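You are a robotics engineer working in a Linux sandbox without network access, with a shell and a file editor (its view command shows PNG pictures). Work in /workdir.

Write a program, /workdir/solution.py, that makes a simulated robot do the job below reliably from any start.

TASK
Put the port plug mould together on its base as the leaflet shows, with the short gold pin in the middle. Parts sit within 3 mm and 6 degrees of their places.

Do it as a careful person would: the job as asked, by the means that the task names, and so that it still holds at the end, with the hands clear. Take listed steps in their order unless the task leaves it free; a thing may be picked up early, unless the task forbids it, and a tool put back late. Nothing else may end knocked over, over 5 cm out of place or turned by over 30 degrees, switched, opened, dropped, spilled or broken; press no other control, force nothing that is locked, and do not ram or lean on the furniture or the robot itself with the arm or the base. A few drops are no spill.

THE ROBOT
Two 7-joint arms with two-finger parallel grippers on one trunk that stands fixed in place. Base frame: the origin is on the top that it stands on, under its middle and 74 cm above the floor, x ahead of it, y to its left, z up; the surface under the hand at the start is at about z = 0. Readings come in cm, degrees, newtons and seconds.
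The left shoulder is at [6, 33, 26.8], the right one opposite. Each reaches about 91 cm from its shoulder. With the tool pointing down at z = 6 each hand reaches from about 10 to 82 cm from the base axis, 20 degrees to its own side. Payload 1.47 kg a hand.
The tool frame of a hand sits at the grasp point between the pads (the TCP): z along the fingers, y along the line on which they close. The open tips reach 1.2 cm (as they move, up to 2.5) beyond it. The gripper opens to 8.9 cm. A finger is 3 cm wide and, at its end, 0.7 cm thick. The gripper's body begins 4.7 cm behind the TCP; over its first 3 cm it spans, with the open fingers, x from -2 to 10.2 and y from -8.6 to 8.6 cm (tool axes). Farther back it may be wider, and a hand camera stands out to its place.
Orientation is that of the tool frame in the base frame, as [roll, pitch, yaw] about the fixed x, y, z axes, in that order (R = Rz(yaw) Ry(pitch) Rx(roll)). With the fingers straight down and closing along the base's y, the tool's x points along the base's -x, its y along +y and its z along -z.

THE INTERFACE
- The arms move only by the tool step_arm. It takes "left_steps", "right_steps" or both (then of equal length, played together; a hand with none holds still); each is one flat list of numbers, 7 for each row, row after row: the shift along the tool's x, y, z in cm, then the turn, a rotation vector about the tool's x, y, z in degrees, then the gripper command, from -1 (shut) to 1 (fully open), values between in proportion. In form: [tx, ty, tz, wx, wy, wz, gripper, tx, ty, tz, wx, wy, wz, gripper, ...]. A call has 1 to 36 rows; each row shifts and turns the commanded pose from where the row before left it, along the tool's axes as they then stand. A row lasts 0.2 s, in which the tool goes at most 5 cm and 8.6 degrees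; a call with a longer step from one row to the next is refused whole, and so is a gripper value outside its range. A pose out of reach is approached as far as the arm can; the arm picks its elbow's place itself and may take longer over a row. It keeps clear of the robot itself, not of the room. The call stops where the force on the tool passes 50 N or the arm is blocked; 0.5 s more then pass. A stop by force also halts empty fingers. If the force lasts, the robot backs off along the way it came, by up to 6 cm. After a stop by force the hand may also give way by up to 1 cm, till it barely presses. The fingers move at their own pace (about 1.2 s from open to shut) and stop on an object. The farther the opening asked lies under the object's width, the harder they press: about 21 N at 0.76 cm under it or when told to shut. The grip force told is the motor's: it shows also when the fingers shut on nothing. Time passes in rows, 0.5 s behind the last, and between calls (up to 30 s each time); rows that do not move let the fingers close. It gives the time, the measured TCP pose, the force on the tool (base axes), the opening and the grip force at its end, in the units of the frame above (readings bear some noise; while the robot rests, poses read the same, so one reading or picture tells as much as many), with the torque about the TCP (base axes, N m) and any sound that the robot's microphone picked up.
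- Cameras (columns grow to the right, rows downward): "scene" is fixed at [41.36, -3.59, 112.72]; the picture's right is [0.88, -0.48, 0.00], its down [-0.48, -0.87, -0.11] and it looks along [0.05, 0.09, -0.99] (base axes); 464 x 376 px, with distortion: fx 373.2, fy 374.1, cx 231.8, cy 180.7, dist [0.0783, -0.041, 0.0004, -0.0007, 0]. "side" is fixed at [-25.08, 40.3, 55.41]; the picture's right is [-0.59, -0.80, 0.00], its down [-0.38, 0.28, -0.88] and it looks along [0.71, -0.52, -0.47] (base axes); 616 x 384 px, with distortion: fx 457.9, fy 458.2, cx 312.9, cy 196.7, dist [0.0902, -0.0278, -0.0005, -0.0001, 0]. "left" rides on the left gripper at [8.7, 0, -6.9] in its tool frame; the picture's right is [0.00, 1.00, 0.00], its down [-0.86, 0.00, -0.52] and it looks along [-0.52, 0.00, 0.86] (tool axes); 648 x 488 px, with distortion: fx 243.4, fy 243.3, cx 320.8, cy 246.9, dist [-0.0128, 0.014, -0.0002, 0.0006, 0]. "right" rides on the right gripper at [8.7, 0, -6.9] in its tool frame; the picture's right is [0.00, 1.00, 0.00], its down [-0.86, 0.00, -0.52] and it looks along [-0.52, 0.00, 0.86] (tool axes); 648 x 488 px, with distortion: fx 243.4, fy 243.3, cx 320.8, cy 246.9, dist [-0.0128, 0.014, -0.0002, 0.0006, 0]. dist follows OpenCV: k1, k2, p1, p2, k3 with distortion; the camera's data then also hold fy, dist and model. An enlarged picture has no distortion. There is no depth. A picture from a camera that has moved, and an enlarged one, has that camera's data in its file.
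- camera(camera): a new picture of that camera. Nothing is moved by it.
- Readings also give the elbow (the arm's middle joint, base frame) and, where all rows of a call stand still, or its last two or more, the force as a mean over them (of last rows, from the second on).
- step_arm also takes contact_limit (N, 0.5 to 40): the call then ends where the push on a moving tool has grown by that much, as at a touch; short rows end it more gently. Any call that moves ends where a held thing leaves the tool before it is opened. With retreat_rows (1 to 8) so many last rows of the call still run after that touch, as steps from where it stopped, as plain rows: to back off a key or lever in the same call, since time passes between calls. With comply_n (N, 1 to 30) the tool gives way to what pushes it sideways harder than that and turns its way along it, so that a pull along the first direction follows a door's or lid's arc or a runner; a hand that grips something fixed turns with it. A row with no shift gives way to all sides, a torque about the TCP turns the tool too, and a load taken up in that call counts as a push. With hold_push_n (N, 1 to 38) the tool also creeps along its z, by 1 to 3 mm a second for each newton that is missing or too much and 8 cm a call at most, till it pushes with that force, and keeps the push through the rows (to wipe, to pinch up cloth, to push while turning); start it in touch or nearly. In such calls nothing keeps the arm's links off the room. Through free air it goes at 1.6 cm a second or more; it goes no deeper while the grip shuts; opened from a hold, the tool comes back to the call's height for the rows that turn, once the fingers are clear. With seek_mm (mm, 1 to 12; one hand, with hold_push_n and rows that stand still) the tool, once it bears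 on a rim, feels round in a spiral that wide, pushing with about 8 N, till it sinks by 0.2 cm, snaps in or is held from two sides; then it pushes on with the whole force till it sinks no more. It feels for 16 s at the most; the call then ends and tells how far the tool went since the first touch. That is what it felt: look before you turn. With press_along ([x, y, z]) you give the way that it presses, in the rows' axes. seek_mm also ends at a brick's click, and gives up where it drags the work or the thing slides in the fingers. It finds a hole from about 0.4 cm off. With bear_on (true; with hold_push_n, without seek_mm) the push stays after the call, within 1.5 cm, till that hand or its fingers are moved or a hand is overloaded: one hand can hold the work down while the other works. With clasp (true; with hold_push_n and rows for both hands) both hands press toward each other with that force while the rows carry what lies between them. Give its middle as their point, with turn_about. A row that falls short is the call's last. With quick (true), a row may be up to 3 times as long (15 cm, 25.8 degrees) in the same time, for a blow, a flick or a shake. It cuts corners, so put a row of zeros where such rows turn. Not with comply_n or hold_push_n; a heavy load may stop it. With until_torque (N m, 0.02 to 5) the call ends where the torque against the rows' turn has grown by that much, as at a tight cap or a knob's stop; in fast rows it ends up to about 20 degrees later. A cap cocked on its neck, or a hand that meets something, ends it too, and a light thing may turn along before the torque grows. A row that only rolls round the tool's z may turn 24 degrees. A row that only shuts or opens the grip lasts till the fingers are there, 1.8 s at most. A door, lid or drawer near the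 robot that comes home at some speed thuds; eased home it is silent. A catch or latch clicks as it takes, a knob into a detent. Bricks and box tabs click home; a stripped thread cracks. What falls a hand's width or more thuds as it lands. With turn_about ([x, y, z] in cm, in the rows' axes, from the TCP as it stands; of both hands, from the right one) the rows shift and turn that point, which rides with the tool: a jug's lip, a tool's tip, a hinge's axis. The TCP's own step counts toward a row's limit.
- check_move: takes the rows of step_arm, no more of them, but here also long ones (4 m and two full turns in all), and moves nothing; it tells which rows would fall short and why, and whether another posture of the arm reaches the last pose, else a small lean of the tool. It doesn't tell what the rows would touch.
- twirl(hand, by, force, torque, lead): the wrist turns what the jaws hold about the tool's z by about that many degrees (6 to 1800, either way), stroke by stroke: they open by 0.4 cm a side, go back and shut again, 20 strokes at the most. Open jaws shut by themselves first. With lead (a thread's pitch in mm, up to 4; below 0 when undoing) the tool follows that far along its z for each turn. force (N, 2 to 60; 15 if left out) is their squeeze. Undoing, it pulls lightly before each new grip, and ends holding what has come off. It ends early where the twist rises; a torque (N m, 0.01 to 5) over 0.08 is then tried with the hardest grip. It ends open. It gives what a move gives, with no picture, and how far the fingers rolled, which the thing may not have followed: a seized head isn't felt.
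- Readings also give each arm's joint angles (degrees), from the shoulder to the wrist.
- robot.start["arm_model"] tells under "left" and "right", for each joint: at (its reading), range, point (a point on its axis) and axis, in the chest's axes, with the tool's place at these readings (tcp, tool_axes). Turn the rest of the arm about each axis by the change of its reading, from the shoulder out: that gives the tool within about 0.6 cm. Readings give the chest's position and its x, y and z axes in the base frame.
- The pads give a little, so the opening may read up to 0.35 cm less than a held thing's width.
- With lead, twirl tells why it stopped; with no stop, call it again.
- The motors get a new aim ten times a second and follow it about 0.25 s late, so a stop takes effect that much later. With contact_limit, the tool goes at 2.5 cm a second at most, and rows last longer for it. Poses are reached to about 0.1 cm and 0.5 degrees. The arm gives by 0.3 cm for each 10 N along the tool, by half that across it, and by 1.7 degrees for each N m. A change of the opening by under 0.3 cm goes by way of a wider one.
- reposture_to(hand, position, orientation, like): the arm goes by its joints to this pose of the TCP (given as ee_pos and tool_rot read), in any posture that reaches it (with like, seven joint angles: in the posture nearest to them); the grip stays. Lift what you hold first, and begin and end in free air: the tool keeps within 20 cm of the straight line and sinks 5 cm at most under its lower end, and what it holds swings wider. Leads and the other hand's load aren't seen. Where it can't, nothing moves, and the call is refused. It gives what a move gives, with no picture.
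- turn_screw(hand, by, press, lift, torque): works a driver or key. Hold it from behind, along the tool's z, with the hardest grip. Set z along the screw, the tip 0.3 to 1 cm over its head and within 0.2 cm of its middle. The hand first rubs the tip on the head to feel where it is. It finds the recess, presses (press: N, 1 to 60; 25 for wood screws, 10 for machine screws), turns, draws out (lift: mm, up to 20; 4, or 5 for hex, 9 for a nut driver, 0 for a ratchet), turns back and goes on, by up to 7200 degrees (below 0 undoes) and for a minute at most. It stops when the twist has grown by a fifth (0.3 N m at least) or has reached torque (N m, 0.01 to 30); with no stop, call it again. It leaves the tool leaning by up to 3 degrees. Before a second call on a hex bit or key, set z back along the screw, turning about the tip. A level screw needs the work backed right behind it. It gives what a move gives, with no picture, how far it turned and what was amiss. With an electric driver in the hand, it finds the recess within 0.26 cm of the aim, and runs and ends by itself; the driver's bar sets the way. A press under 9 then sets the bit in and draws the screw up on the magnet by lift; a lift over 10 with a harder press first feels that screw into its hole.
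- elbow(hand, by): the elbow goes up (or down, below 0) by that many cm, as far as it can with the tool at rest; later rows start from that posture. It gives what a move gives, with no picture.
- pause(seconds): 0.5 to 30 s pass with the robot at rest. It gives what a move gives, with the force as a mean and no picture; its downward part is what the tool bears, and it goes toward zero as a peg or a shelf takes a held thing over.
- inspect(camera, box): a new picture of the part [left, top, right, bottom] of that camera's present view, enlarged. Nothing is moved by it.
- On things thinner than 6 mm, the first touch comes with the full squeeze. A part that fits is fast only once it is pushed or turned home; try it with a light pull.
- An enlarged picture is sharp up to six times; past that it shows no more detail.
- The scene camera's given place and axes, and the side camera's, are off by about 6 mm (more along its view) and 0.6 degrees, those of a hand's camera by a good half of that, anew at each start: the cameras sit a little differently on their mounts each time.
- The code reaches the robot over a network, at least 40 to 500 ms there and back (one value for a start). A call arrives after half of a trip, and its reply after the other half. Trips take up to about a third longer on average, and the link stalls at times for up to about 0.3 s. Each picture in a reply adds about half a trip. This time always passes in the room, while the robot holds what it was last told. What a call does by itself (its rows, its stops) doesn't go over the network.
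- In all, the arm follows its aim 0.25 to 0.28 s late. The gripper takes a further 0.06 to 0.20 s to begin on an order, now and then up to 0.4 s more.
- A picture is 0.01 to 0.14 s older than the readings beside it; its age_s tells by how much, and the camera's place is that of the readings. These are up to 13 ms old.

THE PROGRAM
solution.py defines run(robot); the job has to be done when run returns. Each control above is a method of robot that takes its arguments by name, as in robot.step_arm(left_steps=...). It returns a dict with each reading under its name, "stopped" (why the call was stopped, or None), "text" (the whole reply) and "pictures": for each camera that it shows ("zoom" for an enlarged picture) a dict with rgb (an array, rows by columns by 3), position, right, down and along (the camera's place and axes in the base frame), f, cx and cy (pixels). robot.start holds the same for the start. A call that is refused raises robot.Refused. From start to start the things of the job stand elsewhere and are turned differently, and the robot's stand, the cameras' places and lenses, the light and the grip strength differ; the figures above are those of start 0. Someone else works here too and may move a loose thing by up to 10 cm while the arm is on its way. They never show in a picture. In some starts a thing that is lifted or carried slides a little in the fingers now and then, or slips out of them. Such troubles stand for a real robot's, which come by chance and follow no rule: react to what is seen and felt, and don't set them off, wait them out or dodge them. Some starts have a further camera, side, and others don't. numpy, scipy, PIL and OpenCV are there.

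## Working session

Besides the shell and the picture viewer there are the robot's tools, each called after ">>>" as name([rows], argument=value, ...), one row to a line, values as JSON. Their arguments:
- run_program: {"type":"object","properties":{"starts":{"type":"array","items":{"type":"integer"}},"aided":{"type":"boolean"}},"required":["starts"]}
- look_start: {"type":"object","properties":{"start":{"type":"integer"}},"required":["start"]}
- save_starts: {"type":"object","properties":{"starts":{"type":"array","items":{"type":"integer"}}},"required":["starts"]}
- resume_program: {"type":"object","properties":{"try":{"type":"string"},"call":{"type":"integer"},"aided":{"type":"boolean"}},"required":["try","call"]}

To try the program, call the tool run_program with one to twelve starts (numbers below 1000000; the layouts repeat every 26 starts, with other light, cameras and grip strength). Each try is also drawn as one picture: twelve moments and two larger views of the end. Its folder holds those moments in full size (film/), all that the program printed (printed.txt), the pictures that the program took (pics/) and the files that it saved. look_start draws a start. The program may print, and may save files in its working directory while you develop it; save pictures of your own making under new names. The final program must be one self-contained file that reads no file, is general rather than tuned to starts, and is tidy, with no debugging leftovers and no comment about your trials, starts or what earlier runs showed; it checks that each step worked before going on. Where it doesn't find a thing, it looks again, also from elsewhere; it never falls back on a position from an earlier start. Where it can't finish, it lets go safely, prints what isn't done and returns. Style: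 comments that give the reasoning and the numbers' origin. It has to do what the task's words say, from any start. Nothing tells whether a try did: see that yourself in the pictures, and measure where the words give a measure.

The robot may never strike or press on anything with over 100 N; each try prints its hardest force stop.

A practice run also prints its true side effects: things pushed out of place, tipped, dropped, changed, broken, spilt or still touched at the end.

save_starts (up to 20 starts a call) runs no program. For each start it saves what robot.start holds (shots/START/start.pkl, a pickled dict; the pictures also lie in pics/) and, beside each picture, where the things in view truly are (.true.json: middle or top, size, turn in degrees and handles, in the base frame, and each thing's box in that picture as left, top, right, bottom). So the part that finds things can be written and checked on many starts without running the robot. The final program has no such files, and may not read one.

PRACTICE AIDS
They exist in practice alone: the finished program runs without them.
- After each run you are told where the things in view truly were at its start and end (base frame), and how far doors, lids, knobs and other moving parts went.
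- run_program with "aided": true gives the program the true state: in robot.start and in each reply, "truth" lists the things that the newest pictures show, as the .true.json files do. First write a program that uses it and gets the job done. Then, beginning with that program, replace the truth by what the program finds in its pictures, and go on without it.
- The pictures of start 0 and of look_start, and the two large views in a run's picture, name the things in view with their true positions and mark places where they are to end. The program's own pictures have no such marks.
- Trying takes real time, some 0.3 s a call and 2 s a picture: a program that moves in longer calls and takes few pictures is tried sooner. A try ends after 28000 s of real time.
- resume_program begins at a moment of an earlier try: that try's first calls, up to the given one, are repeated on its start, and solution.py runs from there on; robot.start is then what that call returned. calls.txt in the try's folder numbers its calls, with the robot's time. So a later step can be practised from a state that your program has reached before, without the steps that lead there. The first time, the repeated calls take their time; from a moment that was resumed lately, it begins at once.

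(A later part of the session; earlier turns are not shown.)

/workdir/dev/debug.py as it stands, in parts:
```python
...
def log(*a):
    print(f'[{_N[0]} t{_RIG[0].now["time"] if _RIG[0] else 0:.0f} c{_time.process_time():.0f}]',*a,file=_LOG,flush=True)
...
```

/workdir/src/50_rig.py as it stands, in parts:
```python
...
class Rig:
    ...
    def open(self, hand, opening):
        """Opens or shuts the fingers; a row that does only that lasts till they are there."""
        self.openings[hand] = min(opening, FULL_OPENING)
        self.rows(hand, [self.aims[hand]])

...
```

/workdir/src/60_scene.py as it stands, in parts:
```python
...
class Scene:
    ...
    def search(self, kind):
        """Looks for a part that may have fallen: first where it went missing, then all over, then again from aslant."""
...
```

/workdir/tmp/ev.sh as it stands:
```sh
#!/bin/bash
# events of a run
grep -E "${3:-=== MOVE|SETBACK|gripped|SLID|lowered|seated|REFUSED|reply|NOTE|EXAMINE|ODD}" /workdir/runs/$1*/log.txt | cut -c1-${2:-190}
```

```bash
cd /workdir && python3 - <<'EOF'
import glob,re
tot=0;n=0
for f in sorted(glob.glob('runs/0[12]*/log.txt')):
    L=open(f).read().split('\n'); grips=sum('gripped' in l for l in L)
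    ev=[]
    for i,l in enumerate(L):
        if 'SETBACK' in l and 'left the tool' in l:
            j=max(k for k in range(i) if 'gripped' in L[k])
            between=[x for x in L[j:i] if ' rows ' in x or ' swing ' in x]
            kinds=''.join('s' if ' swing ' in x else 'r' for x in between)
            z=re.search(r'\(([-\d.]+),([-\d.]+),([-\d.]+)',between[-1]).group(3)
            ev.append(L[j].split('gripped ')[1][:13]+':'+kinds+'@'+z)
    if grips>=8: n+=1; tot+=len(ev)
    if ev: print(f.split('/')[1],grips,ev)
print(n,tot)
EOF
```

```text
015_start35 6 ['retainer plat:rrs@17.07']
015_start46 14 ['spacer block :r@8.09', 'spacer block :rr@18.18']
015_start50 17 ['spacer block :r@7.80']
020_start40 12 ['sprue bush 2.:rr@8.17', 'core plate 5.:rr@16.89']
021_start109 10 ['core plate 5.:rr@16.11']
021_start97 5 ['retainer plat:rr@15.22']
022_start1011 27 ['spacer block :rr@18.16']
022_start1013 23 ['core insert 1:rr@14.34']
023_start1016 20 ['retainer plat:rr@17.05']
023_start1017 20 ['core plate 5.:rr@17.17']
023_start1019 23 ['core insert 1:rrsr@15.26']
023_start1020 10 ['ejector pin 0:rr@17.54', 'ejector pin 0:rrssr@10.34']
023_start1021 8 ['ejector plate:rr@16.89']
023_start1023 23 ['ejector plate:rr@14.80', 'cavity plate :rr@16.87']
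025_start1053 8 ['ejector plate:rr@16.95', 'ejector plate:rr@16.83']
025_start1059 27 ['cover plate 5:rrs@17.41', 'sprue bush 2.:rr@8.03', 'sprue bush 2.:rr@8.63', 'sprue bush 1.:rr@18.50']
025_start1062 26 ['gold pin 0.8 :rrs@20.74', 'spacer block :rr@6.49']
40 24
```

```bash
cd /workdir && grep -H "FORCED DRAG" runs/025*/log.txt | cut -c1-120; echo; tmp/ev.sh 025_start1057 220 "SETBACK|NOTE DROP|REFUSED|SLID"; echo;  tmp/ev.sh 025_start1061 220 "SETBACK|NOTE DROP|REFUSED|SLID"; echo; tmp/ev.sh 025_start1059 220 "SETBACK|NOTE DROP|REFUSED|SLID|gripped (sprue|core ins)"
```

```text
runs/025_start1050/log.txt:[256 t320 c47] NOTE FORCED DRAG True
runs/025_start1055/log.txt:[1010 t1456 c165] NOTE FORCED DRAG True
runs/025_start1056/log.txt:[421 t696 c875] NOTE FORCED DRAG False
runs/025_start1057/log.txt:[369 t575 c141] NOTE FORCED DRAG True
runs/025_start1059/log.txt:[900 t1096 c128] NOTE FORCED DRAG False
runs/025_start1061/log.txt:[747 t1196 c93] NOTE FORCED DRAG True
runs/025_start1062/log.txt:[318 t330 c71] NOTE FORCED DRAG True

[134 t173 c43] SETBACK the ejector plate is not where it was
[291 t437 c76] NOTE DROP ejector pin lift (13.05,-11.37,21.93 yaw-44.7 lean0.2)
[293 t439 c76] SETBACK let go on purpose
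[496 t834 c169] hold [-0.32  0.01  0.12] [  0.06 -11.4   -0.07] 0.92 SLID
[616 t1030 c198] SETBACK no way for the right arm
[618 t1048 c211] SETBACK no way for the right arm
[648 t1113 c223] hold [ 0.3  -0.   -0.16] [ 0.   11.56  0.01] 0.73 SLID
[649 t1113 c224] SETBACK the spring has swung, so the hand's way must be checked again
[714 t1216 c229] NOTE DROP spacer block lift (23.00,9.28,19.87 yaw2.8 lean0.0)
[716 t1219 c229] SETBACK let go on purpose
[999 t1633 c251] NOTE DROP sprue bush way (33.30,-8.93,20.74 yaw-11.6 lean0.2)
[1001 t1636 c251] SETBACK let go on purpose

[315 t496 c43] REFUSED reposture_to it found no way there; nothing moved [  33.   10.    7.  121.  -45.   30. -105.]
[316 t496 c43] REFUSED reposture_to it found no way there; nothing moved [ 27.  47. -12.  67.   8.  42.  67.]
[316 t496 c43] SETBACK it found no way there; nothing moved
[319 t501 c44] REFUSED reposture_to it found no way there; nothing moved [  33.   10.    7.  121.  -45.   30. -105.]
[320 t501 c44] REFUSED reposture_to it found no way there; nothing moved [ 27.  39. -12.  67.   8.  42.  67.]
[320 t501 c44] SETBACK it found no way there; nothing moved
[323 t505 c44] REFUSED reposture_to it found no way there; nothing moved [  33.   10.    7.  121.  -45.   30. -105.]
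[324 t505 c44] REFUSED reposture_to it found no way there; nothing moved [ 27.  31. -13.  66.   8.  43.  68.]
[324 t505 c44] SETBACK it found no way there; nothing moved
[326 t507 c45] REFUSED reposture_to it found no way there; nothing moved [ 47.  38. -11.  57.  14.  75.  72.]
[334 t519 c46] hold [ 0.3  -0.   -0.14] [ 0.02 11.42 -0.02] 0.90 SLID
[431 t686 c54] NOTE DROP spacer block lift (69.04,-5.51,19.80 yaw108.4 lean0.1)
[433 t690 c54] SETBACK let go on purpose
[714 t1143 c79] NOTE DROP sprue bush lift (58.14,18.10,20.71 yaw-14.9 lean0.1)
[716 t1146 c79] SETBACK let go on purpose

[441 t496 c63] NOTE DROP spacer block lift (47.94,14.69,19.86 yaw-4.1 lean0.2)
[443 t498 c63] SETBACK let go on purpose
[607 t706 c85] gripped core insert 1.66 27.6 [-0.08 -0.    0.13]
[642 t748 c88] gripped core insert 1.62 28.2 [ 0.02 -0.    0.03]
[644 t752 c88] SETBACK the core insert is not in the fingers
[685 t813 c99] gripped core insert 1.65 28.2 [-0.    0.    0.07]
[761 t908 c103] hold [ 0. -0.  0.] [-0.  0.  0.] 0.00 SLID
[762 t910 c103] SETBACK stopped (right hand): the held thing left the tool; the commanded pose is now the measured one
[802 t968 c111] hold [-0.32 -0.02  0.31] [ 0.21  0.95 -0.12] 0.96 SLID
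[834 t1007 c113] gripped sprue bush 2.61 28.2 [ 0.04  0.   -0.05]
[836 t1009 c113] SETBACK stopped in row 1 (right hand): the held thing left the tool; the commanded pose is now the measured one
[867 t1049 c118] gripped sprue bush 2.55 27.9 [-0.01  0.    0.06]
[869 t1052 c118] SETBACK stopped in row 2 (right hand): the held thing left the tool; the commanded pose is now the measured one
[912 t1116 c129] gripped sprue bush 1.21 28.1 [ 0.   -0.   -0.04]
[914 t1121 c129] NOTE DROP sprue bush lift (28.21,-2.96,18.54 yaw-67.3 lean60.0)
[916 t1123 c129] SETBACK let go on purpose
[960 t1186 c141] gripped sprue bush 1.16 27.5 [-0.09  0.   -0.02]
[962 t1191 c141] SETBACK stopped in row 8 (right hand): the held thing left the tool; the commanded pose is now the measured one
[1011 t1261 c152] gripped sprue bush 1.19 27.8 [-0.08  0.01 -0.01]
[1055 t1324 c158] gripped sprue bush 2.57 28.2 [ 0.01 -0.    0.08]
[1087 t1368 c160] gripped sprue bush 2.62 28.1 [0.02 0.01 0.14]
[1091 t1372 c160] hold [-0.14  0.03 -0.02] [-0.23 -1.75 -0.01] 0.96 SLID
[1124 t1413 c162] NOTE DROP locating ring lift (25.36,-26.03,16.91 yaw-165.1 lean0.1)
[1126 t1416 c163] SETBACK let go on purpose
```

```bash
cd /workdir && cat src/30_vision.py
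```

```text
# ---------------------------------------------------------------------------
# Seeing: colour says where a thing may be, its edges say exactly where it is
# ---------------------------------------------------------------------------

class View:
    """One picture as that of an ideal pinhole camera, with what stood in its way."""

    def __init__(self, picture, mount, blockers, wood=None, told=None):
        given = frame(Rotation.from_matrix(np.column_stack(
            [picture["right"], picture["down"], picture["along"]])).as_matrix(), picture["position"])
        self.told = given if told is None else told
        self.pose = self.told @ mount    # the mount is how the camera really sits, off its told pose
        self.blockers = list(blockers)
        self.f = float(picture["f"])
        # The given centre counts from a pixel's corner, OpenCV from its middle.
        self.centre = np.array([picture["cx"], picture["cy"]], float) - 0.5
        self.rgb = np.ascontiguousarray(picture["rgb"])
        self.size = np.array(self.rgb.shape[1::-1])
        if np.any(picture.get("dist", 0)):
            real, ideal = (np.array([[self.f, 0, self.centre[0]], [0, fy, self.centre[1]], [0, 0, 1]])
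                           for fy in (picture.get("fy", self.f), self.f))
            maps = cv2.initUndistortRectifyMap(real, np.array(picture["dist"], float), None, ideal,
                                               tuple(int(n) for n in self.size), cv2.CV_32FC1)
            self.rgb = cv2.remap(self.rgb, *maps, cv2.INTER_CUBIC, borderMode=cv2.BORDER_REPLICATE)
        self._wood, self._slopes, self._colours, self._covered = wood, {}, None, None

    @property
    def eye(self):
        return self.pose[:3, 3]

    def project(self, points):
        """Pixels of the points, and which of them fall inside the picture."""
        local = (points - self.eye) @ self.pose[:3, :3]
        pixels = self.f * local[..., :2] / np.maximum(local[..., 2:], 1e-3) + self.centre
        return pixels, (local[..., 2] > 1) & (pixels > 2).all(-1) & (pixels < self.size - 3).all(-1)

    def zoom_at(self, point):
        """Pixels for each cm at that point."""
        return self.f / max((point - self.eye) @ self.pose[:3, 2], 1)

    def flow(self, points):
        """How each point's pixel moves with the point: n x 2 x 3."""
        local = (points - self.eye) @ self.pose[:3, :3]
        axes = self.pose[:3, :3].T
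        return (axes[:2] - (local[:, :2] / local[:, 2:])[..., None] * axes[2]) * (self.f / local[:, 2, None, None])

    def sees(self, points, others=()):
        seen = self.project(points)[1]
        # The robot's outline is known to some mm only, the measured things' exactly.
        for things, grow in ((self.blockers, 0.1), (others, -0.02)):
            for thing in things:
                seen[seen] = ~thing.hides(points[seen], self.eye, grow)
        return seen

    def slopes(self, blur=0.8):
        """Gradients of the three colours; the root evens out dark and bright parts."""
        if blur not in self._slopes:
            image = cv2.GaussianBlur(np.sqrt(self.rgb.astype(np.float32) + 8) * 20, (0, 0), blur)
            self._slopes[blur] = [cv2.Sobel(image, cv2.CV_32F, *way, scale=blur / 6.4) for way in ((1, 0), (0, 1))]
        return self._slopes[blur]

    def tints(self):
        """log(R/G), log(B/G) and log brightness of each pixel."""
        image = cv2.GaussianBlur(self.rgb.astype(np.float32), (0, 0), 0.7) + 5
        red, green, blue = cv2.split(np.log(image))
        return cv2.merge([red - green, blue - green, np.log(image.mean(2))])

    @property
    def wood(self):
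        """The table's tint in this picture: it stands for the camera's cast and exposure."""
        if self._wood is None or len(self._wood) < 3:
            tints = self.tints()[::4, ::4].reshape(-1, 3)
            tints = tints[tints[:, 2] > np.median(tints[:, 2]) - 0.5]
            if self._wood is None:
                # Whatever the cast, the table is the warmest of the large surfaces, and fills over a sixth of a first picture.
                warmth = tints[:, :2] @ WOOD
                self._wood = np.median(tints[(warmth >= np.quantile(warmth, 0.86)) & (warmth <= np.quantile(warmth, 0.92)), :2], 0)
            near = length(tints[:, :2] - self._wood) < 0.07
            self._wood = np.median(tints[near], 0) if near.mean() > 0.02 else np.append(self._wood, np.median(tints[:, 2]))
        return self._wood

    def colours(self):
        """Each pixel's place in COLOURS."""
        if self._colours is None:
            tints = self.tints() - self.wood.astype(np.float32)
            nearest = np.full(tints.shape[:2], np.inf, np.float32)
            self._colours = np.zeros(tints.shape[:2], np.uint8)
            for index, samples in enumerate(COLOURS.values()):
                for red, blue, bright in samples:
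                    # Light changes brightness much more than tint, so brightness counts little.
                    gap = (tints[..., 0] - red) ** 2 + (tints[..., 1] - blue) ** 2 + 0.03 * (tints[..., 2] - bright) ** 2
                    self._colours[gap < nearest] = index
                    nearest = np.minimum(nearest, gap)
        return self._colours

    def behind(self, things):
        """The pixels at which these things hide the table's plane; one ray tells for each square of 6."""
        rows, columns = (np.arange(2.5, n + 3, 6) for n in self.size[::-1])
        rays = np.insert((grid(rows, columns)[:, ::-1] - self.centre) / self.f, 2, 1, axis=1) @ self.pose[:3, :3].T
        ends = self.eye + rays * (self.eye[2] / np.maximum(-rays[:, 2:], 0.2))
        hidden = np.zeros(len(ends), bool)
        for thing in things:
            hidden[~hidden] = thing.hides(ends[~hidden], self.eye, 0.2)
        return hidden.reshape(len(rows), -1).repeat(6, 0).repeat(6, 1)[:self.size[1], :self.size[0]]

    def covered(self):
        """The pixels at which the robot or the leaflet is in the way."""
        if self._covered is None:
            self._covered = self.behind(self.blockers)
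        return self._covered

    def coloured(self, points, names):
        """1 where a point shows one of these colours, 0 where another, NaN where it's unseen."""
        pixels, inside = self.project(points)
        x, y = np.moveaxis(np.clip(np.rint(pixels), 0, self.size - 1).astype(int), -1, 0)
        wanted = np.array([name in names for name in COLOURS], np.float32)
        return np.where(inside & ~self.covered()[y, x], wanted[self.colours()[y, x]], np.float32(np.nan))


def outline(thing, view, others=()):
    """The thing's edge points that the view sees: places, pixels and normals in the picture."""
    eye = moved(inverse(thing.pose), view.eye)
    local, along = thing.shape.edges(eye)
    points, along = moved(thing.pose, local), along @ thing.pose[:3, :3].T
    keep = ~thing.shape.hides(local, eye, -0.02) & (points[:, 2] > 0.15)
    # An edge along the table or the base is blurred by its contact shadow, so it is left out.
    if thing.pose[2, 3] < 2 and lean_of(thing.pose) < 45:
        keep &= local[:, 2] > 0.02
    keep[keep] = view.sees(points[keep], others)
    points, along = points[keep], along[keep]
    way = np.einsum("nij,nj->ni", view.flow(points), along)
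    keep = length(way) > 0.15 * view.zoom_at(thing.pose[:3, 3])
    return points[keep], view.project(points[keep])[0], (way[:, ::-1] * (-1, 1))[keep] / length(way[keep])[:, None]


def nearest_edges(view, pixels, normals, reach):
    """How far along each normal the best edge lies (in pixels), and whether there is one."""
    steps = np.arange(-math.ceil(reach) - 1, math.ceil(reach) + 1.1, 0.5)
    x, y = (pixels[:, :, None] + normals[:, :, None] * steps).astype(np.float32).transpose(1, 0, 2)
    gx, gy = (cv2.remap(slope, x, y, cv2.INTER_CUBIC) for slope in view.slopes())
    nx, ny = normals[:, None, :1], normals[:, None, 1:]
    across, along = length(gx * nx + gy * ny), length(gy * nx - gx * ny)
    before, here, after = across[:, :-2], across[:, 1:-1], across[:, 2:]
    # Grain makes slopes of up to about 2.5; a true edge is steeper and runs the right way.
    peak = (here >= before) & (here > after) & (here > 1.7 * along[:, 1:-1]) & (here > 2.5)
    best = (peak * np.sqrt(here) * np.exp(-1.4 * (steps[1:-1] / reach) ** 2)).argmax(1)
    pick = np.arange(len(pixels)), best
    before, here, after = before[pick], here[pick], after[pick]
    return steps[1:-1][best] + 0.25 * (before - after) / np.minimum(before - 2 * here + after, -1e-6), peak[pick]


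def freedom(xy=0.0, z=0.0, lean=0.0, yaw=0.0):
    """How far (cm, degrees) a fit may take a pose from the expected one; 0 holds it."""
    return np.maximum([xy, xy, z, math.radians(lean), math.radians(lean), math.radians(yaw)], 1e-6)


class Fit:
    """A pose found by its edges, and the share of the visible edges that bear it out."""

    def __init__(self, pose, share=0.0, count=0):
        self.pose, self.share, self.count = pose, share, count

    @property
    def evidence(self):
        """How many more of the edge points bear it out than don't."""
        return (2 * self.share - 1) * self.count


def fit(thing, views, loose, others=(), reach=0.3, about=None, mount=None):
    """Draws the thing's edges onto those in the views, searching ever more narrowly.

    loose counts along and about the axes of the pose about (else level ones at the thing's foot).
    With a mount, the views' camera mount is fitted too, and changed in place.
    """
    now = Thing(thing.shape, thing.pose)
    about = shift(*thing.pose[:3, 3]) if about is None else about
    pivot, axes = about[:3, 3], about[:3, :3]
    stiff = 1 / np.concatenate([loose, MOUNT_ERROR if mount is not None else np.full(6, 1e-6)]) ** 2
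    total = np.zeros(12)
    for narrowing in (1, 1, 0.5, 0.25, 0.12, 0.06, 0.06):
        rows, gaps, widths, count = [], [], [], 0
        for view in views:
            points, pixels, normals = outline(now, view, others)
            if len(points):
                # Bevels make the shapes uncertain by some 0.3 mm, however close the view.
                width = np.clip(max(reach * narrowing, 0.06) * view.zoom_at(pivot), 2, 30)
                gap, found = nearest_edges(view, pixels, normals, width)
                pull = np.einsum("ni,nij->nj", normals, view.flow(points))
                rows.append(np.hstack([pull @ axes, cross(points - pivot, pull) @ axes, -pull @ view.pose[:3, :3],
                                       -cross(points - view.eye, pull) @ view.pose[:3, :3]])[found])
                gaps.append(gap[found])
                widths.append(np.full(found.sum(), width / 4))
                count += len(points)
        if sum(map(len, gaps)) < 6:
            return Fit(now.pose)
        rows, gaps, widths = np.vstack(rows), np.concatenate(gaps), np.concatenate(widths)
        step = np.zeros(12)
        for _ in range(5):
            # Neighbouring points err together, so each counts as if it were 5 widths uncertain.
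            weighted = rows.T / (widths ** 2 + (gaps - rows @ step) ** 2) / 25
            step = np.linalg.solve(weighted @ rows + np.diag(stiff), weighted @ gaps - stiff * total)
        total += step
        now.pose = nudged(now.pose, np.append(axes @ step[:3], axes @ step[3:6]), pivot)
        if mount is not None:
            mount[:] = mount @ nudged(np.eye(4), step[6:], np.zeros(3))
            for view in views:
                view.pose = view.told @ mount
    return Fit(now.pose, np.sum(np.abs(gaps - rows @ step) < 2.4 * widths) / count, count)


def fit_held(part, view, tool, others=()):
    """Where a held part is: most likely as it was, or else slid down between the pads and perhaps swung.

    One picture tells little of how far off a small part is, so the fit must not shift it along the pads.
    """
    along, across = cross(tool[:3, 1], np.array([0, 0, 1.0])), tool[:3, 1]
    pads = frame(Rotation.from_matrix(np.column_stack([along, across, cross(along, across)])).as_matrix(),
                 moved(tool, (0, 0, finger_tips(part.kind.width) - part.kind.bite / 2)))
    still = fit(part, [view], np.array([0.03, 0.06, 0.06, 0.01, 0.025, 0.012]), others, 0.2, pads)
    if still.share > 0.9:
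        return still
    slid = max((fit(Thing(part.shape, pads @ shift(z=-drop) @ turn("y", swing) @ inverse(pads) @ part.pose),
                    [view], np.array([0.04, 0.06, 0.2, 0.01, 0.06, 0.012]), others, 0.2, pads)
                for drop in (0, 0.3, 0.6, 0.9, 1.2) for swing in ((0,) if still.share > 0.7 else (0, -6, 6, -12, 12))),
               key=lambda found: found.share)
    return slid if slid.share > max(still.share + 0.12, 0.55) else still


def snap(shape, poses, view, radius, others=()):
    """Slides each pose over a level disc and gives the few that lie best on the view's edges."""
    zoom = view.zoom_at(poses[0][:3, 3])
    size = length(shape.corners()[:, :2]).max()
    blur = next((b for b in (0.8, 1.6, 3.2) if b > zoom * min(radius, size) / 16), 6.4)
    gx, gy = view.slopes(blur)
    step = max(1.5 * blur / zoom, radius / 24)
    slides = grid(*[np.arange(-(radius // step), radius // step + 1) * step] * 2)
    slides = slides[length(slides) <= radius]
    scores = np.zeros((len(poses), len(slides)))
    for i, pose in enumerate(poses):
        points, pixels, normals = (a[::1 + len(a) // 150] for a in outline(Thing(shape, pose), view, others))
        if len(points) < 8:
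            continue
        at = pixels[:, :, None] + view.flow(points)[:, :, :2] @ slides.T
        x, y = at.astype(np.float32).transpose(1, 0, 2)
        dx, dy = cv2.remap(gx, x, y, cv2.INTER_LINEAR), cv2.remap(gy, x, y, cv2.INTER_LINEAR)
        nx, ny = normals.T.astype(np.float32)[:, :, None, None]
        across, along = ((dx * nx + dy * ny) ** 2).sum(2), ((dy * nx - dx * ny) ** 2).sum(2)
        # Any clear edge counts about 1, so that one glaring edge can't outvote the rest.
        scores[i] = ((across - along) / (across + along + 60)).sum(0) / (len(points) + 10)
    best, floor = [], max(0.7 * scores.max(), 0)
    while len(best) < 3 and scores.max() > floor:
        i, j = np.unravel_index(scores.argmax(), scores.shape)
        best.append(shift(*slides[j]) @ poses[i])
        scores[:, length(slides - slides[j]) < 2.5 * step] = 0
    return best or [poses[len(poses) // 2]]


def spots(kind, view, low, high, most):
    """The standing poses between low and high where the view shows a patch of the kind's colours and size."""
    corners = kind.shape.corners()
    # Seen aslant, a patch is centred on the part's middle. The base's is that of its plate alone.
    top = BASE.shape.boxes[0, 2, 1] if kind is BASE else kind.height / 2
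    cell = 0.25 if kind.radius < 3 else 0.5
    xs, ys = (np.arange(a, b, cell) for a, b in zip(low, high))
    patch = view.coloured(grid(xs, ys, [top]), kind.colours).reshape(len(xs), len(ys))
    half = int((length(corners[:, :2]).max() + 1.5) / cell)
    best, best_yaw = np.zeros(patch.shape, np.float32), np.zeros(patch.shape)
    for yaw in [0] if kind.round else range(0, 180, 15):
        inside = np.zeros((2 * half + 1,) * 2, np.uint8)
        hull = cv2.convexHull(np.rint(moved(turn("z", yaw), corners)[:, 1::-1] / cell + half).astype(np.int32))
        cv2.fillConvexPoly(inside, hull, 1)
        around = cv2.dilate(inside, np.ones((5, 5), np.uint8)) - inside
        # What is unseen counts a little against the patch, so a half hidden thing still shows.
        score = (cv2.filter2D(np.nan_to_num(patch, nan=0.3), -1, inside / inside.sum())
                 - 0.8 * cv2.filter2D(np.nan_to_num(patch, nan=0.4), -1, around / around.sum()))
        best_yaw[score > best] = yaw
        best = np.maximum(best, score)
    found = []
    while len(found) < most and best.max() > 0.2:
        i, j = np.unravel_index(best.argmax(), best.shape)
        found.append(flat(xs[i], ys[j], best_yaw[i, j]))
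        cv2.circle(best, (int(j), int(i)), int(max(1.5, kind.radius / 2) / cell), 0, -1)
    return found


def settle(kind, pose, view, others=(), radius=2.0, swing=15):
    """From a rough pose on the table to a fitted one."""
    turns = [0] if kind.round else spaced(0, swing, 30 / max(kind.radius, 4))
    turns = np.union1d(turns, np.negative(turns))
    poses = [nudged(pose, np.radians([0, 0, 0, 0, 0, a]), moved(pose, kind.middle)) for a in turns]
    # Far out, the arm's readings err by up to 2 mm in height. The larger a thing, the better its size tells that.
    loose = freedom(xy=0.5, z=0.03 * kind.radius, yaw=5 * (len(poses) > 1))
    fits = [fit(Thing(kind.shape, pose), [view], loose, others, min(0.3, radius / 2))
            for pose in snap(kind.shape, poses, view, radius, others)]
    return max(fits, key=lambda found: found.share * found.count / (found.count + 20))


def way_up(part, views, others):
    """The part as it is, or upside down in the same place if the views say so. A plate's two faces differ in their bores."""
    if not part.kind.round and not part.kind.flips:
        poses = part.pose, part.pose @ shift(z=part.kind.height) @ turn("x", 180)
        kept, flipped = (fit(Thing(part.shape, pose), views, freedom(xy=0.05, yaw=0.5), others, 0.15) for pose in poses)
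        log('WAY UP', part.kind.name, part.rest, round(kept.evidence), round(flipped.evidence), kept.count, flipped.count)
        # A bore's rim has 32 points.
        if flipped.evidence > kept.evidence + 12:
            return Part(part.kind, part.kind.squared(poses[1]), part.foot)
    return part


def fit_mount(pose, views, mount, others):
    """Fits the base, from about this pose, together with the mount of the camera that took the views."""
    # An offset camera shows the base elsewhere in each view. Those places tell the offset well enough
    # that the edges are then not drawn to the wrong side of a pillar.
    rows, gaps = [], []
    for view in views:
        place = settle(BASE, pose, view, others, radius=1.5, swing=3).pose[:3, 3]
        flow = view.flow(place[None] + (0, 0, 4))[0]
        rows.append(np.hstack([flow[:, :2], -flow @ view.pose[:3, :2]]))
        gaps.append(flow @ place)
    x, y, *offset = np.linalg.lstsq(np.vstack(rows), np.concatenate(gaps), rcond=None)[0]
    mount[:] = mount @ shift(*offset)
    for view in views:
        view.pose = view.told @ mount
    found = Fit(flat(x, y, yaw_of(pose)))
    for reach in (0.5, 0.2):
        found = fit(Thing(BASE.shape, found.pose), views, freedom(xy=1, z=0.05, yaw=2), others, reach, mount=mount)
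    return found


def colour_share(part, view, others=()):
    """How much of what the view shows of the part has its colours (NaN if it shows none of it)."""
    eye = moved(inverse(part.pose), view.eye)
    local = part.shape.skin()
    # Tops show the colour best; but a pin has none to speak of, and the insert's mirrors the lamps.
    if not part.rest and part.kind not in (GOLD_PIN, STEEL_PIN, INSERT):
        local = local[local[:, 2] > part.kind.height - 0.3]
    local = local[~part.shape.hides(local, eye, -0.02)] * (0.8, 0.8, 1)
    points = moved(part.pose, local)
    shown = view.coloured(points[view.sees(points, others)], part.kind.colours)
    shown = shown[~np.isnan(shown)]
    return shown.mean() if len(shown) > 2 else math.nan


def find_leaflet(base, views):
    """The front edge of the leaflet, which faces a long side of the base; None if it isn't seen."""
    board = moved(LEAFLET_STANCE, np.vstack([grid(spaced(-20, 20, 5), [1.2], [0]),
                                             grid([-20, -10, 0, 10, 20], [4, 8, 12, 16, 22, 28], [0])]))
    table = np.vstack([grid(spaced(-20, 20, 5), [-1.2], [0]),
                       moved(LEAFLET_STANCE, grid([-22.2, 22.2], [0.5, 2, 4, 6, 9, 12], [0]))])
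    poses = np.array([base @ turn("z", side) @ flat(*place) for side in (0, 180)
                      for place in grid(spaced(-27, 27, 1.5), spaced(18, 32, 1), spaced(-12, 12, 3))])
    # Each point votes: the table's wood should show round the board, and not on it.
    votes = 0
    for view, (points, sign) in itertools.product(views, ((table, 1), (board, -1))):
        placed = points @ poses[:, :3, :3].transpose(0, 2, 1) + poses[:, None, :3, 3]
        votes += sign * np.nansum(view.coloured(placed, ("wood",)) - 0.5, 1)
    rough = poses[votes.argmax()] @ LEAFLET_STANCE
    found = fit(Thing(LEAFLET, rough), views, freedom(xy=1, yaw=3), reach=1.5)
    return found.pose @ inverse(LEAFLET_STANCE) if votes.max() > 15 and found.count > 40 else None
```

```bash
cd /workdir && grep -n -A14 "FORCED DRAG True" runs/025_start1050/log.txt | cut -c1-200 | head -0; for r in 1050 1055 1057 1061 1062; do awk '/FORCED DRAG True/{f=1;c=0} f&&/MOVE|hold_push|FOUND|TRUTH|SETBACK/{print; if(++c>4) exit}' runs/025_start$r/log.txt | cut -c1-230; echo; done; sed -n '/^\[31[0-9] /p' runs/025_start1061/log.txt | cut -c1-220
```

```text
[256 t320 c47] === MOVE ejector pin left (26.04,-5.60,0.74 yaw-119.7 lean87.0) rest 1 tool (27.73,-2.65,3.75 yaw10.0 lean0.0) ('drag', array([2.97, 5.21, 0.  ]))
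[270 t348 c48] rows l n15 {'hold_push_n': 7, 'press_along': [-0.0003495691845984873, 0.0003485619577042033, 0.9999998781529659]} (30.84,2.46,3.39 yaw10.1 lean0.4) off [ 0.18 -0.12  0.01] [-0.28 -0.23  0.03] F [-0.6, -0.1, 6.6] w 0
[307 t399 c61] NOTE FOUND [('(29.20,-0.50,0.74 yaw-119.2 lean87.0)', array([30.86,  2.47,  0.56]), 1, 0, 0.0)]
[307 t399 c61] NOTE TRUTH ejector pin [51.6, 0.5, 5.8] tilt 0 yaw -165.0 [2.4, 9.2]
[307 t399 c61] NOTE TRUTH ejector pin [30.8, 2.5, 0.5] tilt 93 yaw -25.0 [-0.6, 1.7]

[1010 t1456 c165] === MOVE sprue bush left (9.59,-8.40,0.62 yaw38.9 lean79.0) rest 1 tool (10.64,-7.55,4.27 yaw-90.0 lean0.0) ('drag', array([-4.67, -3.76,  0.  ]))
[1022 t1493 c165] rows l n15 {'hold_push_n': 7, 'press_along': [2.3776822655609183e-11, 3.8654533087894477e-11, 0.9999999999999998]} (6.22,-11.30,2.43 yaw-89.2 lean0.2) off [ 0.24 -0.01 -1.54] [ 0.   -0.2   0.14] F [3.3, 3.8, 9.9]
[1057 t1548 c174] NOTE FOUND [('(8.56,-9.73,0.62 yaw42.0 lean79.0)', array([10.24, -8.21,  1.06]), 1, 0, 0.0)]
[1057 t1548 c174] NOTE TRUTH sprue bush [10.3, -8.2, 1.0] tilt 77 yaw 138.0 [-1.2, 3.2]
[1057 t1548 c181] === MOVE sprue bush left (8.56,-9.73,0.62 yaw42.0 lean79.0) rest 1 tool (8.90,-9.42,2.70 yaw-138.0 lean0.0) ('put', '(49.50,13.67,0.62 yaw60.0 lean79.0)')

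[369 t575 c141] === MOVE ejector pin left (9.12,-19.98,0.74 yaw53.9 lean87.0) rest 1 tool (8.18,-21.32,3.88 yaw50.0 lean25.0) ('drag', array([3.54, 4.85, 0.  ]))
[382 t632 c141] rows l n15 {'hold_push_n': 7, 'press_along': [0.4226187943466426, 0.00031636069011950485, 0.906307483462927]} (11.71,-16.76,3.81 yaw50.4 lean25.3) off [ 0.   -0.28 -0.06] [-0.36  0.04  0.21] F [-1.0, -2.2, 6.7] w 0
[433 t718 c153] NOTE FOUND [('(12.76,-15.35,0.74 yaw53.5 lean87.0)', array([ 10.74, -18.08,   0.56]), 1, 0, 0.0)]
[433 t718 c153] NOTE TRUTH ejector pin [41.5, 0.4, 5.8] tilt 0 yaw -150.0 [2.4, 9.2]
[433 t718 c153] NOTE TRUTH ejector pin [10.7, -18.1, 0.5] tilt 93 yaw -34.0 [-0.6, 1.7]

[747 t1196 c93] === MOVE sprue bush left (58.33,18.28,0.62 yaw66.5 lean79.0) rest 1 tool (58.97,19.63,4.33 yaw-20.0 lean18.0) ('drag', array([-2.39, -5.5 ,  0.  ]))
[759 t1227 c93] rows l n16 {'hold_push_n': 7, 'press_along': [-0.00034902944734668817, 0.3086849409802802, 0.9511642788658782]} (56.73,14.33,2.44 yaw-19.2 lean18.2) off [ 0.13  0.17 -1.5 ] [ 0.15 -0.24 -0.01] F [0.2, 4.0, 7.3] w 0
[793 t1282 c102] NOTE FOUND [('(58.09,17.82,0.62 yaw67.8 lean79.0)', array([58.94, 19.92,  1.06]), 1, 0, 0.0)]
[793 t1282 c102] NOTE TRUTH sprue bush [59.0, 20.0, 1.0] tilt 77 yaw 26.0 [-1.0, 3.0]
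[793 t1282 c105] === MOVE sprue bush left (58.09,17.82,0.62 yaw67.8 lean79.0) rest 1 tool (58.49,18.80,2.70 yaw-112.2 lean0.0) ('put', '(31.73,-5.30,0.62 yaw-100.0 lean79.0)')

[318 t330 c71] === MOVE gold pin left (51.84,29.91,0.77 yaw99.6 lean86.0) rest 1 tool (52.30,27.16,3.76 yaw40.0 lean0.0) ('drag', array([ 1.  , -5.92,  0.  ]))
[329 t357 c72] rows l n15 {'hold_push_n': 7, 'press_along': [-0.0003491791889692022, 0.0003489522889264789, 0.9999998781530895]} (53.45,21.04,3.38 yaw39.5 lean0.4) off [ 0.12 -0.21 -0.01] [ 0.15 -0.37 -0.14] F [-1.2, 0.4, 8.4] w 0
[363 t403 c83] NOTE FOUND [('(52.98,24.03,0.77 yaw98.6 lean86.0)', array([53.4 , 21.27,  0.57]), 1, 0, 0.0)]
[363 t403 c83] NOTE TRUTH sprue puller [53.4, 21.3, 0.5] tilt 93 yaw -171.0 [-0.4, 1.5]
[363 t403 c84] === MOVE gold pin left (52.98,24.03,0.77 yaw98.6 lean86.0) rest 1 tool (53.41,21.17,3.15 yaw-81.4 lean30.0) ('put', '(46.20,29.13,0.00 yaw-120.0 lean0.0)')

[310 t490 c43] rows l n1  (84.85,7.89,3.19 yaw149.8 lean32.0) off [-0.01  0.03  0.02] [ 0.07 -0.04 -0.11] F [0.7, 0.0, -0.2] w 1.6 q [ 24  76 -19  41  38  35 148] 
[310 t490 c43] gripped spring 1.6 27.9 [-0.04 -0.    0.05]
[311 t493 c43] rows l n6  (84.88,7.87,6.02 yaw149.8 lean32.0) off [0.02 0.01 0.01] [ 0.07 -0.04 -0.11] F [0.1, 0.6, 0.8] w 1.6 q [ 24  73 -19  43  38  37 149] 
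[312 t495 c43] rows l n8  (84.89,7.77,17.61 yaw149.8 lean32.0) off [ 0.03 -0.09 -0.06] [ 0.07 -0.04 -0.11] F [0.0, 0.5, 0.4] w 1.6 q [ 24  65 -22  40  34  48 154] 
[314 t496 c43] fit spring [314] (86.42,6.92,14.46 yaw-30.0 lean0.0) d [0.01 0.01 0.03] [-0.    0.    0.02] share 0.71 n48
[314 t496 c43] fit spring [314] (86.41,6.92,14.52 yaw-30.0 lean0.2) d [-0.   -0.    0.09] [ 0.11  0.16 -0.  ] share 0.72 n47
[314 t496 c43] fit spring [314] (86.40,6.92,14.14 yaw-30.0 lean0.4) d [-0.01  0.01  0.01] [0.2  0.34 0.  ] share 0.48 n52
[314 t496 c43] fit spring [314] (86.40,6.93,13.83 yaw-30.0 lean0.4) d [-0.01  0.01 -0.  ] [0.19 0.37 0.01] share 0.37 n59
[314 t496 c43] fit spring [314] (86.40,6.91,13.54 yaw-30.0 lean0.0) d [-0.01 -0.01  0.01] [ 0.01  0.03 -0.02] share 0.47 n64
[314 t496 c43] fit spring [314] (86.41,6.88,13.31 yaw-30.0 lean0.4) d [ 0.   -0.03  0.08] [-0.2  -0.32 -0.05] share 0.44 n68
[314 t496 c43] hold [-0.02  0.01 -0.02] [-0.01  0.   -0.02] 0.71 
[315 t496 c43] REFUSED reposture_to it found no way there; nothing moved [  33.   10.    7.  121.  -45.   30. -105.]
[316 t496 c43] REFUSED reposture_to it found no way there; nothing moved [ 27.  47. -12.  67.   8.  42.  67.]
[316 t496 c43] swing l x1 (84.90,7.79,17.62 yaw149.8 lean32.0) off [ 0.04 -0.07 -0.05] q [ 24  65 -22  40  34  49 153] dq [ -9  54 -29 -82  80  18 258] F [0.0, 0.9, 0.9] w 1.6 it found no way there; nothing moved
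[316 t496 c43] swing l x2 (84.90,7.79,17.62 yaw149.8 lean32.0) off [ 0.04 -0.07 -0.05] q [ 24  65 -22  40  34  49 153] dq [ -9  54 -29 -82  80  18 258] F [0.0, 0.9, 0.9] w 1.6 it found no way there; nothing moved
[316 t496 c43] SETBACK it found no way there; nothing moved
[318 t501 c44] swing l x1 (84.97,7.77,34.96 yaw148.6 lean44.0) off [-0.04  0.   -0.03] q [ 24  53 -22  40  34  48 153] dq [0 0 0 0 0 0 0] F [0.2, 1.0, -1.0] w 1.6 
[319 t501 c44] REFUSED reposture_to it found no way there; nothing moved [  33.   10.    7.  121.  -45.   30. -105.]
```

```bash
cd /workdir && sed -n '/^\[3[23][0-9] /p' runs/025_start1061/log.txt | grep -v " fit " | cut -c1-200; grep -h REFUSED runs/02*/log.txt | wc -l;  grep -H REFUSED runs/02*/log.txt | cut -c6-170 | head -60
```

```text
[320 t501 c44] REFUSED reposture_to it found no way there; nothing moved [ 27.  39. -12.  67.   8.  42.  67.]
[320 t501 c44] swing l x1 (84.97,7.77,34.96 yaw148.6 lean44.0) off [-0.04  0.   -0.03] q [ 24  53 -22  40  34  48 153] dq [ -9  42 -29 -82  79  18 258] F [0.2, 1.0, -1.0] w 1.6 it found no way there; 
[320 t501 c44] swing l x2 (84.97,7.77,34.96 yaw148.6 lean44.0) off [-0.04  0.   -0.03] q [ 24  53 -22  40  34  48 153] dq [ -9  42 -29 -82  79  18 258] F [0.2, 1.0, -1.0] w 1.6 it found no way there; 
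[320 t501 c44] SETBACK it found no way there; nothing moved
[322 t505 c44] swing l x1 (81.81,9.09,51.96 yaw146.3 lean55.9) off [-0.01  0.03  0.06] q [ 24  41 -22  39  34  49 154] dq [0 0 0 0 0 0 0] F [0.3, -0.1, 1.3] w 1.6 
[323 t505 c44] REFUSED reposture_to it found no way there; nothing moved [  33.   10.    7.  121.  -45.   30. -105.]
[324 t505 c44] REFUSED reposture_to it found no way there; nothing moved [ 27.  31. -13.  66.   8.  43.  68.]
[324 t505 c44] swing l x1 (81.81,9.09,51.96 yaw146.3 lean55.9) off [-0.01  0.03  0.06] q [ 24  41 -22  39  34  49 154] dq [ -9  31 -29 -82  79  19 258] F [0.3, -0.1, 1.3] w 1.6 it found no way there; 
[324 t505 c44] swing l x2 (81.81,9.09,51.96 yaw146.3 lean55.9) off [-0.01  0.03  0.06] q [ 24  41 -22  39  34  49 154] dq [ -9  31 -29 -82  79  19 258] F [0.3, -0.1, 1.3] w 1.6 it found no way there; 
[324 t505 c44] SETBACK it found no way there; nothing moved
[326 t507 c45] REFUSED reposture_to it found no way there; nothing moved [ 47.  38. -11.  57.  14.  75.  72.]
[332 t518 c45] swing l x6 (26.37,-12.47,17.71 yaw-80.1 lean31.8) off [-0.02  0.    0.05] q [ 68  36   2  76  -7 100 -10] dq [-1  0  2  0 -1  0  1] F [-0.9, -0.3, 1.0] w 1.6 
[332 t518 c45] swing l x7 (26.37,-12.47,17.71 yaw-80.1 lean31.8) off [-0.02  0.    0.05] q [ 68  36   2  76  -7 100 -10] dq [-1  0  2  0 -1  0  1] F [-0.9, -0.3, 1.0] w 1.6 
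[334 t519 c46] hold [ 0.3  -0.   -0.14] [ 0.02 11.42 -0.02] 0.90 SLID
[336 t528 c46] rows l n8 {'contact_limit': 4} (26.37,-12.75,5.77 yaw-80.0 lean43.3) off [-0.07 -0.01  0.04] [-0.11 -0.06  0.23] F [0.2, -0.4, 0.2] w 1.6 q [ 69  56   2  62  -8 104  -9] 
[338 t529 c47] hold [-0. -0. -0.] [ 0.04 -0.04 -0.04] 0.88 
[339 t532 c47] rows l n1 {'contact_limit': 4} (26.40,-12.75,3.37 yaw-80.0 lean43.3) off [-0.04 -0.01 -0.  ] [-0.06 -0.12  0.23] F [0.8, 0.5, 1.0] w 1.6 q [ 69  59   2  62  -8 102  -8] 
20
022_start1024/log.txt:[132 t141 c35] REFUSED reposture_to it found no way there; nothing moved [34. 23. -0. 87.  9. 77. 31.]
022_start1024/log.txt:[522 t717 c125] REFUSED reposture_to it found no way there; nothing moved [112. -74.  59.  82.  -8.  59. -19.]
023_start1014/log.txt:[714 t1096 c116] REFUSED reposture_to it found no way there; nothing moved [ 10. -12.  -1. 161. -21. -25.  11.]
023_start1016/log.txt:[474 t579 c90] REFUSED reposture_to it found no way there; nothing moved [  31.   10.    7.  121.  -37.   31. -113.]
023_start1017/log.txt:[657 t1130 c113] REFUSED reposture_to it found no way there; nothing moved [30. 36.  0. 67. 15. 98. 29.]
023_start1021/log.txt:[403 t550 c109] REFUSED reposture_to it found no way there; nothing moved [ 59.  -4.  -1. 155. -50. -21.  32.]
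023_start1021/log.txt:[406 t554 c109] REFUSED reposture_to it found no way there; nothing moved [ 59.  -4.  -1. 155. -50. -21.  32.]
023_start1022/log.txt:[504 t728 c210] REFUSED reposture_to it found no way there; nothing moved [ 45.  -2.   4. 135. -47.  33. -94.]
023_start1023/log.txt:[531 t853 c124] REFUSED reposture_to it found no way there; nothing moved [  9.  -6.  -0. 105.   4.  89.   8.]
023_start1025/log.txt:[691 t913 c152] REFUSED reposture_to it found no way there; nothing moved [ -20.   28.   -1.  102.   48.   91. -138.]
023_start1026/log.txt:[140 t202 c37] REFUSED reposture_to it found no way there; nothing moved [33. 22. -0. 88.  8. 77. 30.]
025_start1050/log.txt:[99 t110 c22] REFUSED reposture_to it found no way there; nothing moved [34. 23. -0. 87.  9. 78. 31.]
025_start1061/log.txt:[315 t496 c43] REFUSED reposture_to it found no way there; nothing moved [  33.   10.    7.  121.  -45.   30. -105.]
025_start1061/log.txt:[316 t496 c43] REFUSED reposture_to it found no way there; nothing moved [ 27.  47. -12.  67.   8.  42.  67.]
025_start1061/log.txt:[319 t501 c44] REFUSED reposture_to it found no way there; nothing moved [  33.   10.    7.  121.  -45.   30. -105.]
025_start1061/log.txt:[320 t501 c44] REFUSED reposture_to it found no way there; nothing moved [ 27.  39. -12.  67.   8.  42.  67.]
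025_start1061/log.txt:[323 t505 c44] REFUSED reposture_to it found no way there; nothing moved [  33.   10.    7.  121.  -45.   30. -105.]
025_start1061/log.txt:[324 t505 c44] REFUSED reposture_to it found no way there; nothing moved [ 27.  31. -13.  66.   8.  43.  68.]
025_start1061/log.txt:[326 t507 c45] REFUSED reposture_to it found no way there; nothing moved [ 47.  38. -11.  57.  14.  75.  72.]
025_start1062/log.txt:[518 t636 c110] REFUSED reposture_to it found no way there; nothing moved [ 11.  18.  -3. 108.  41.  63.  66.]
```

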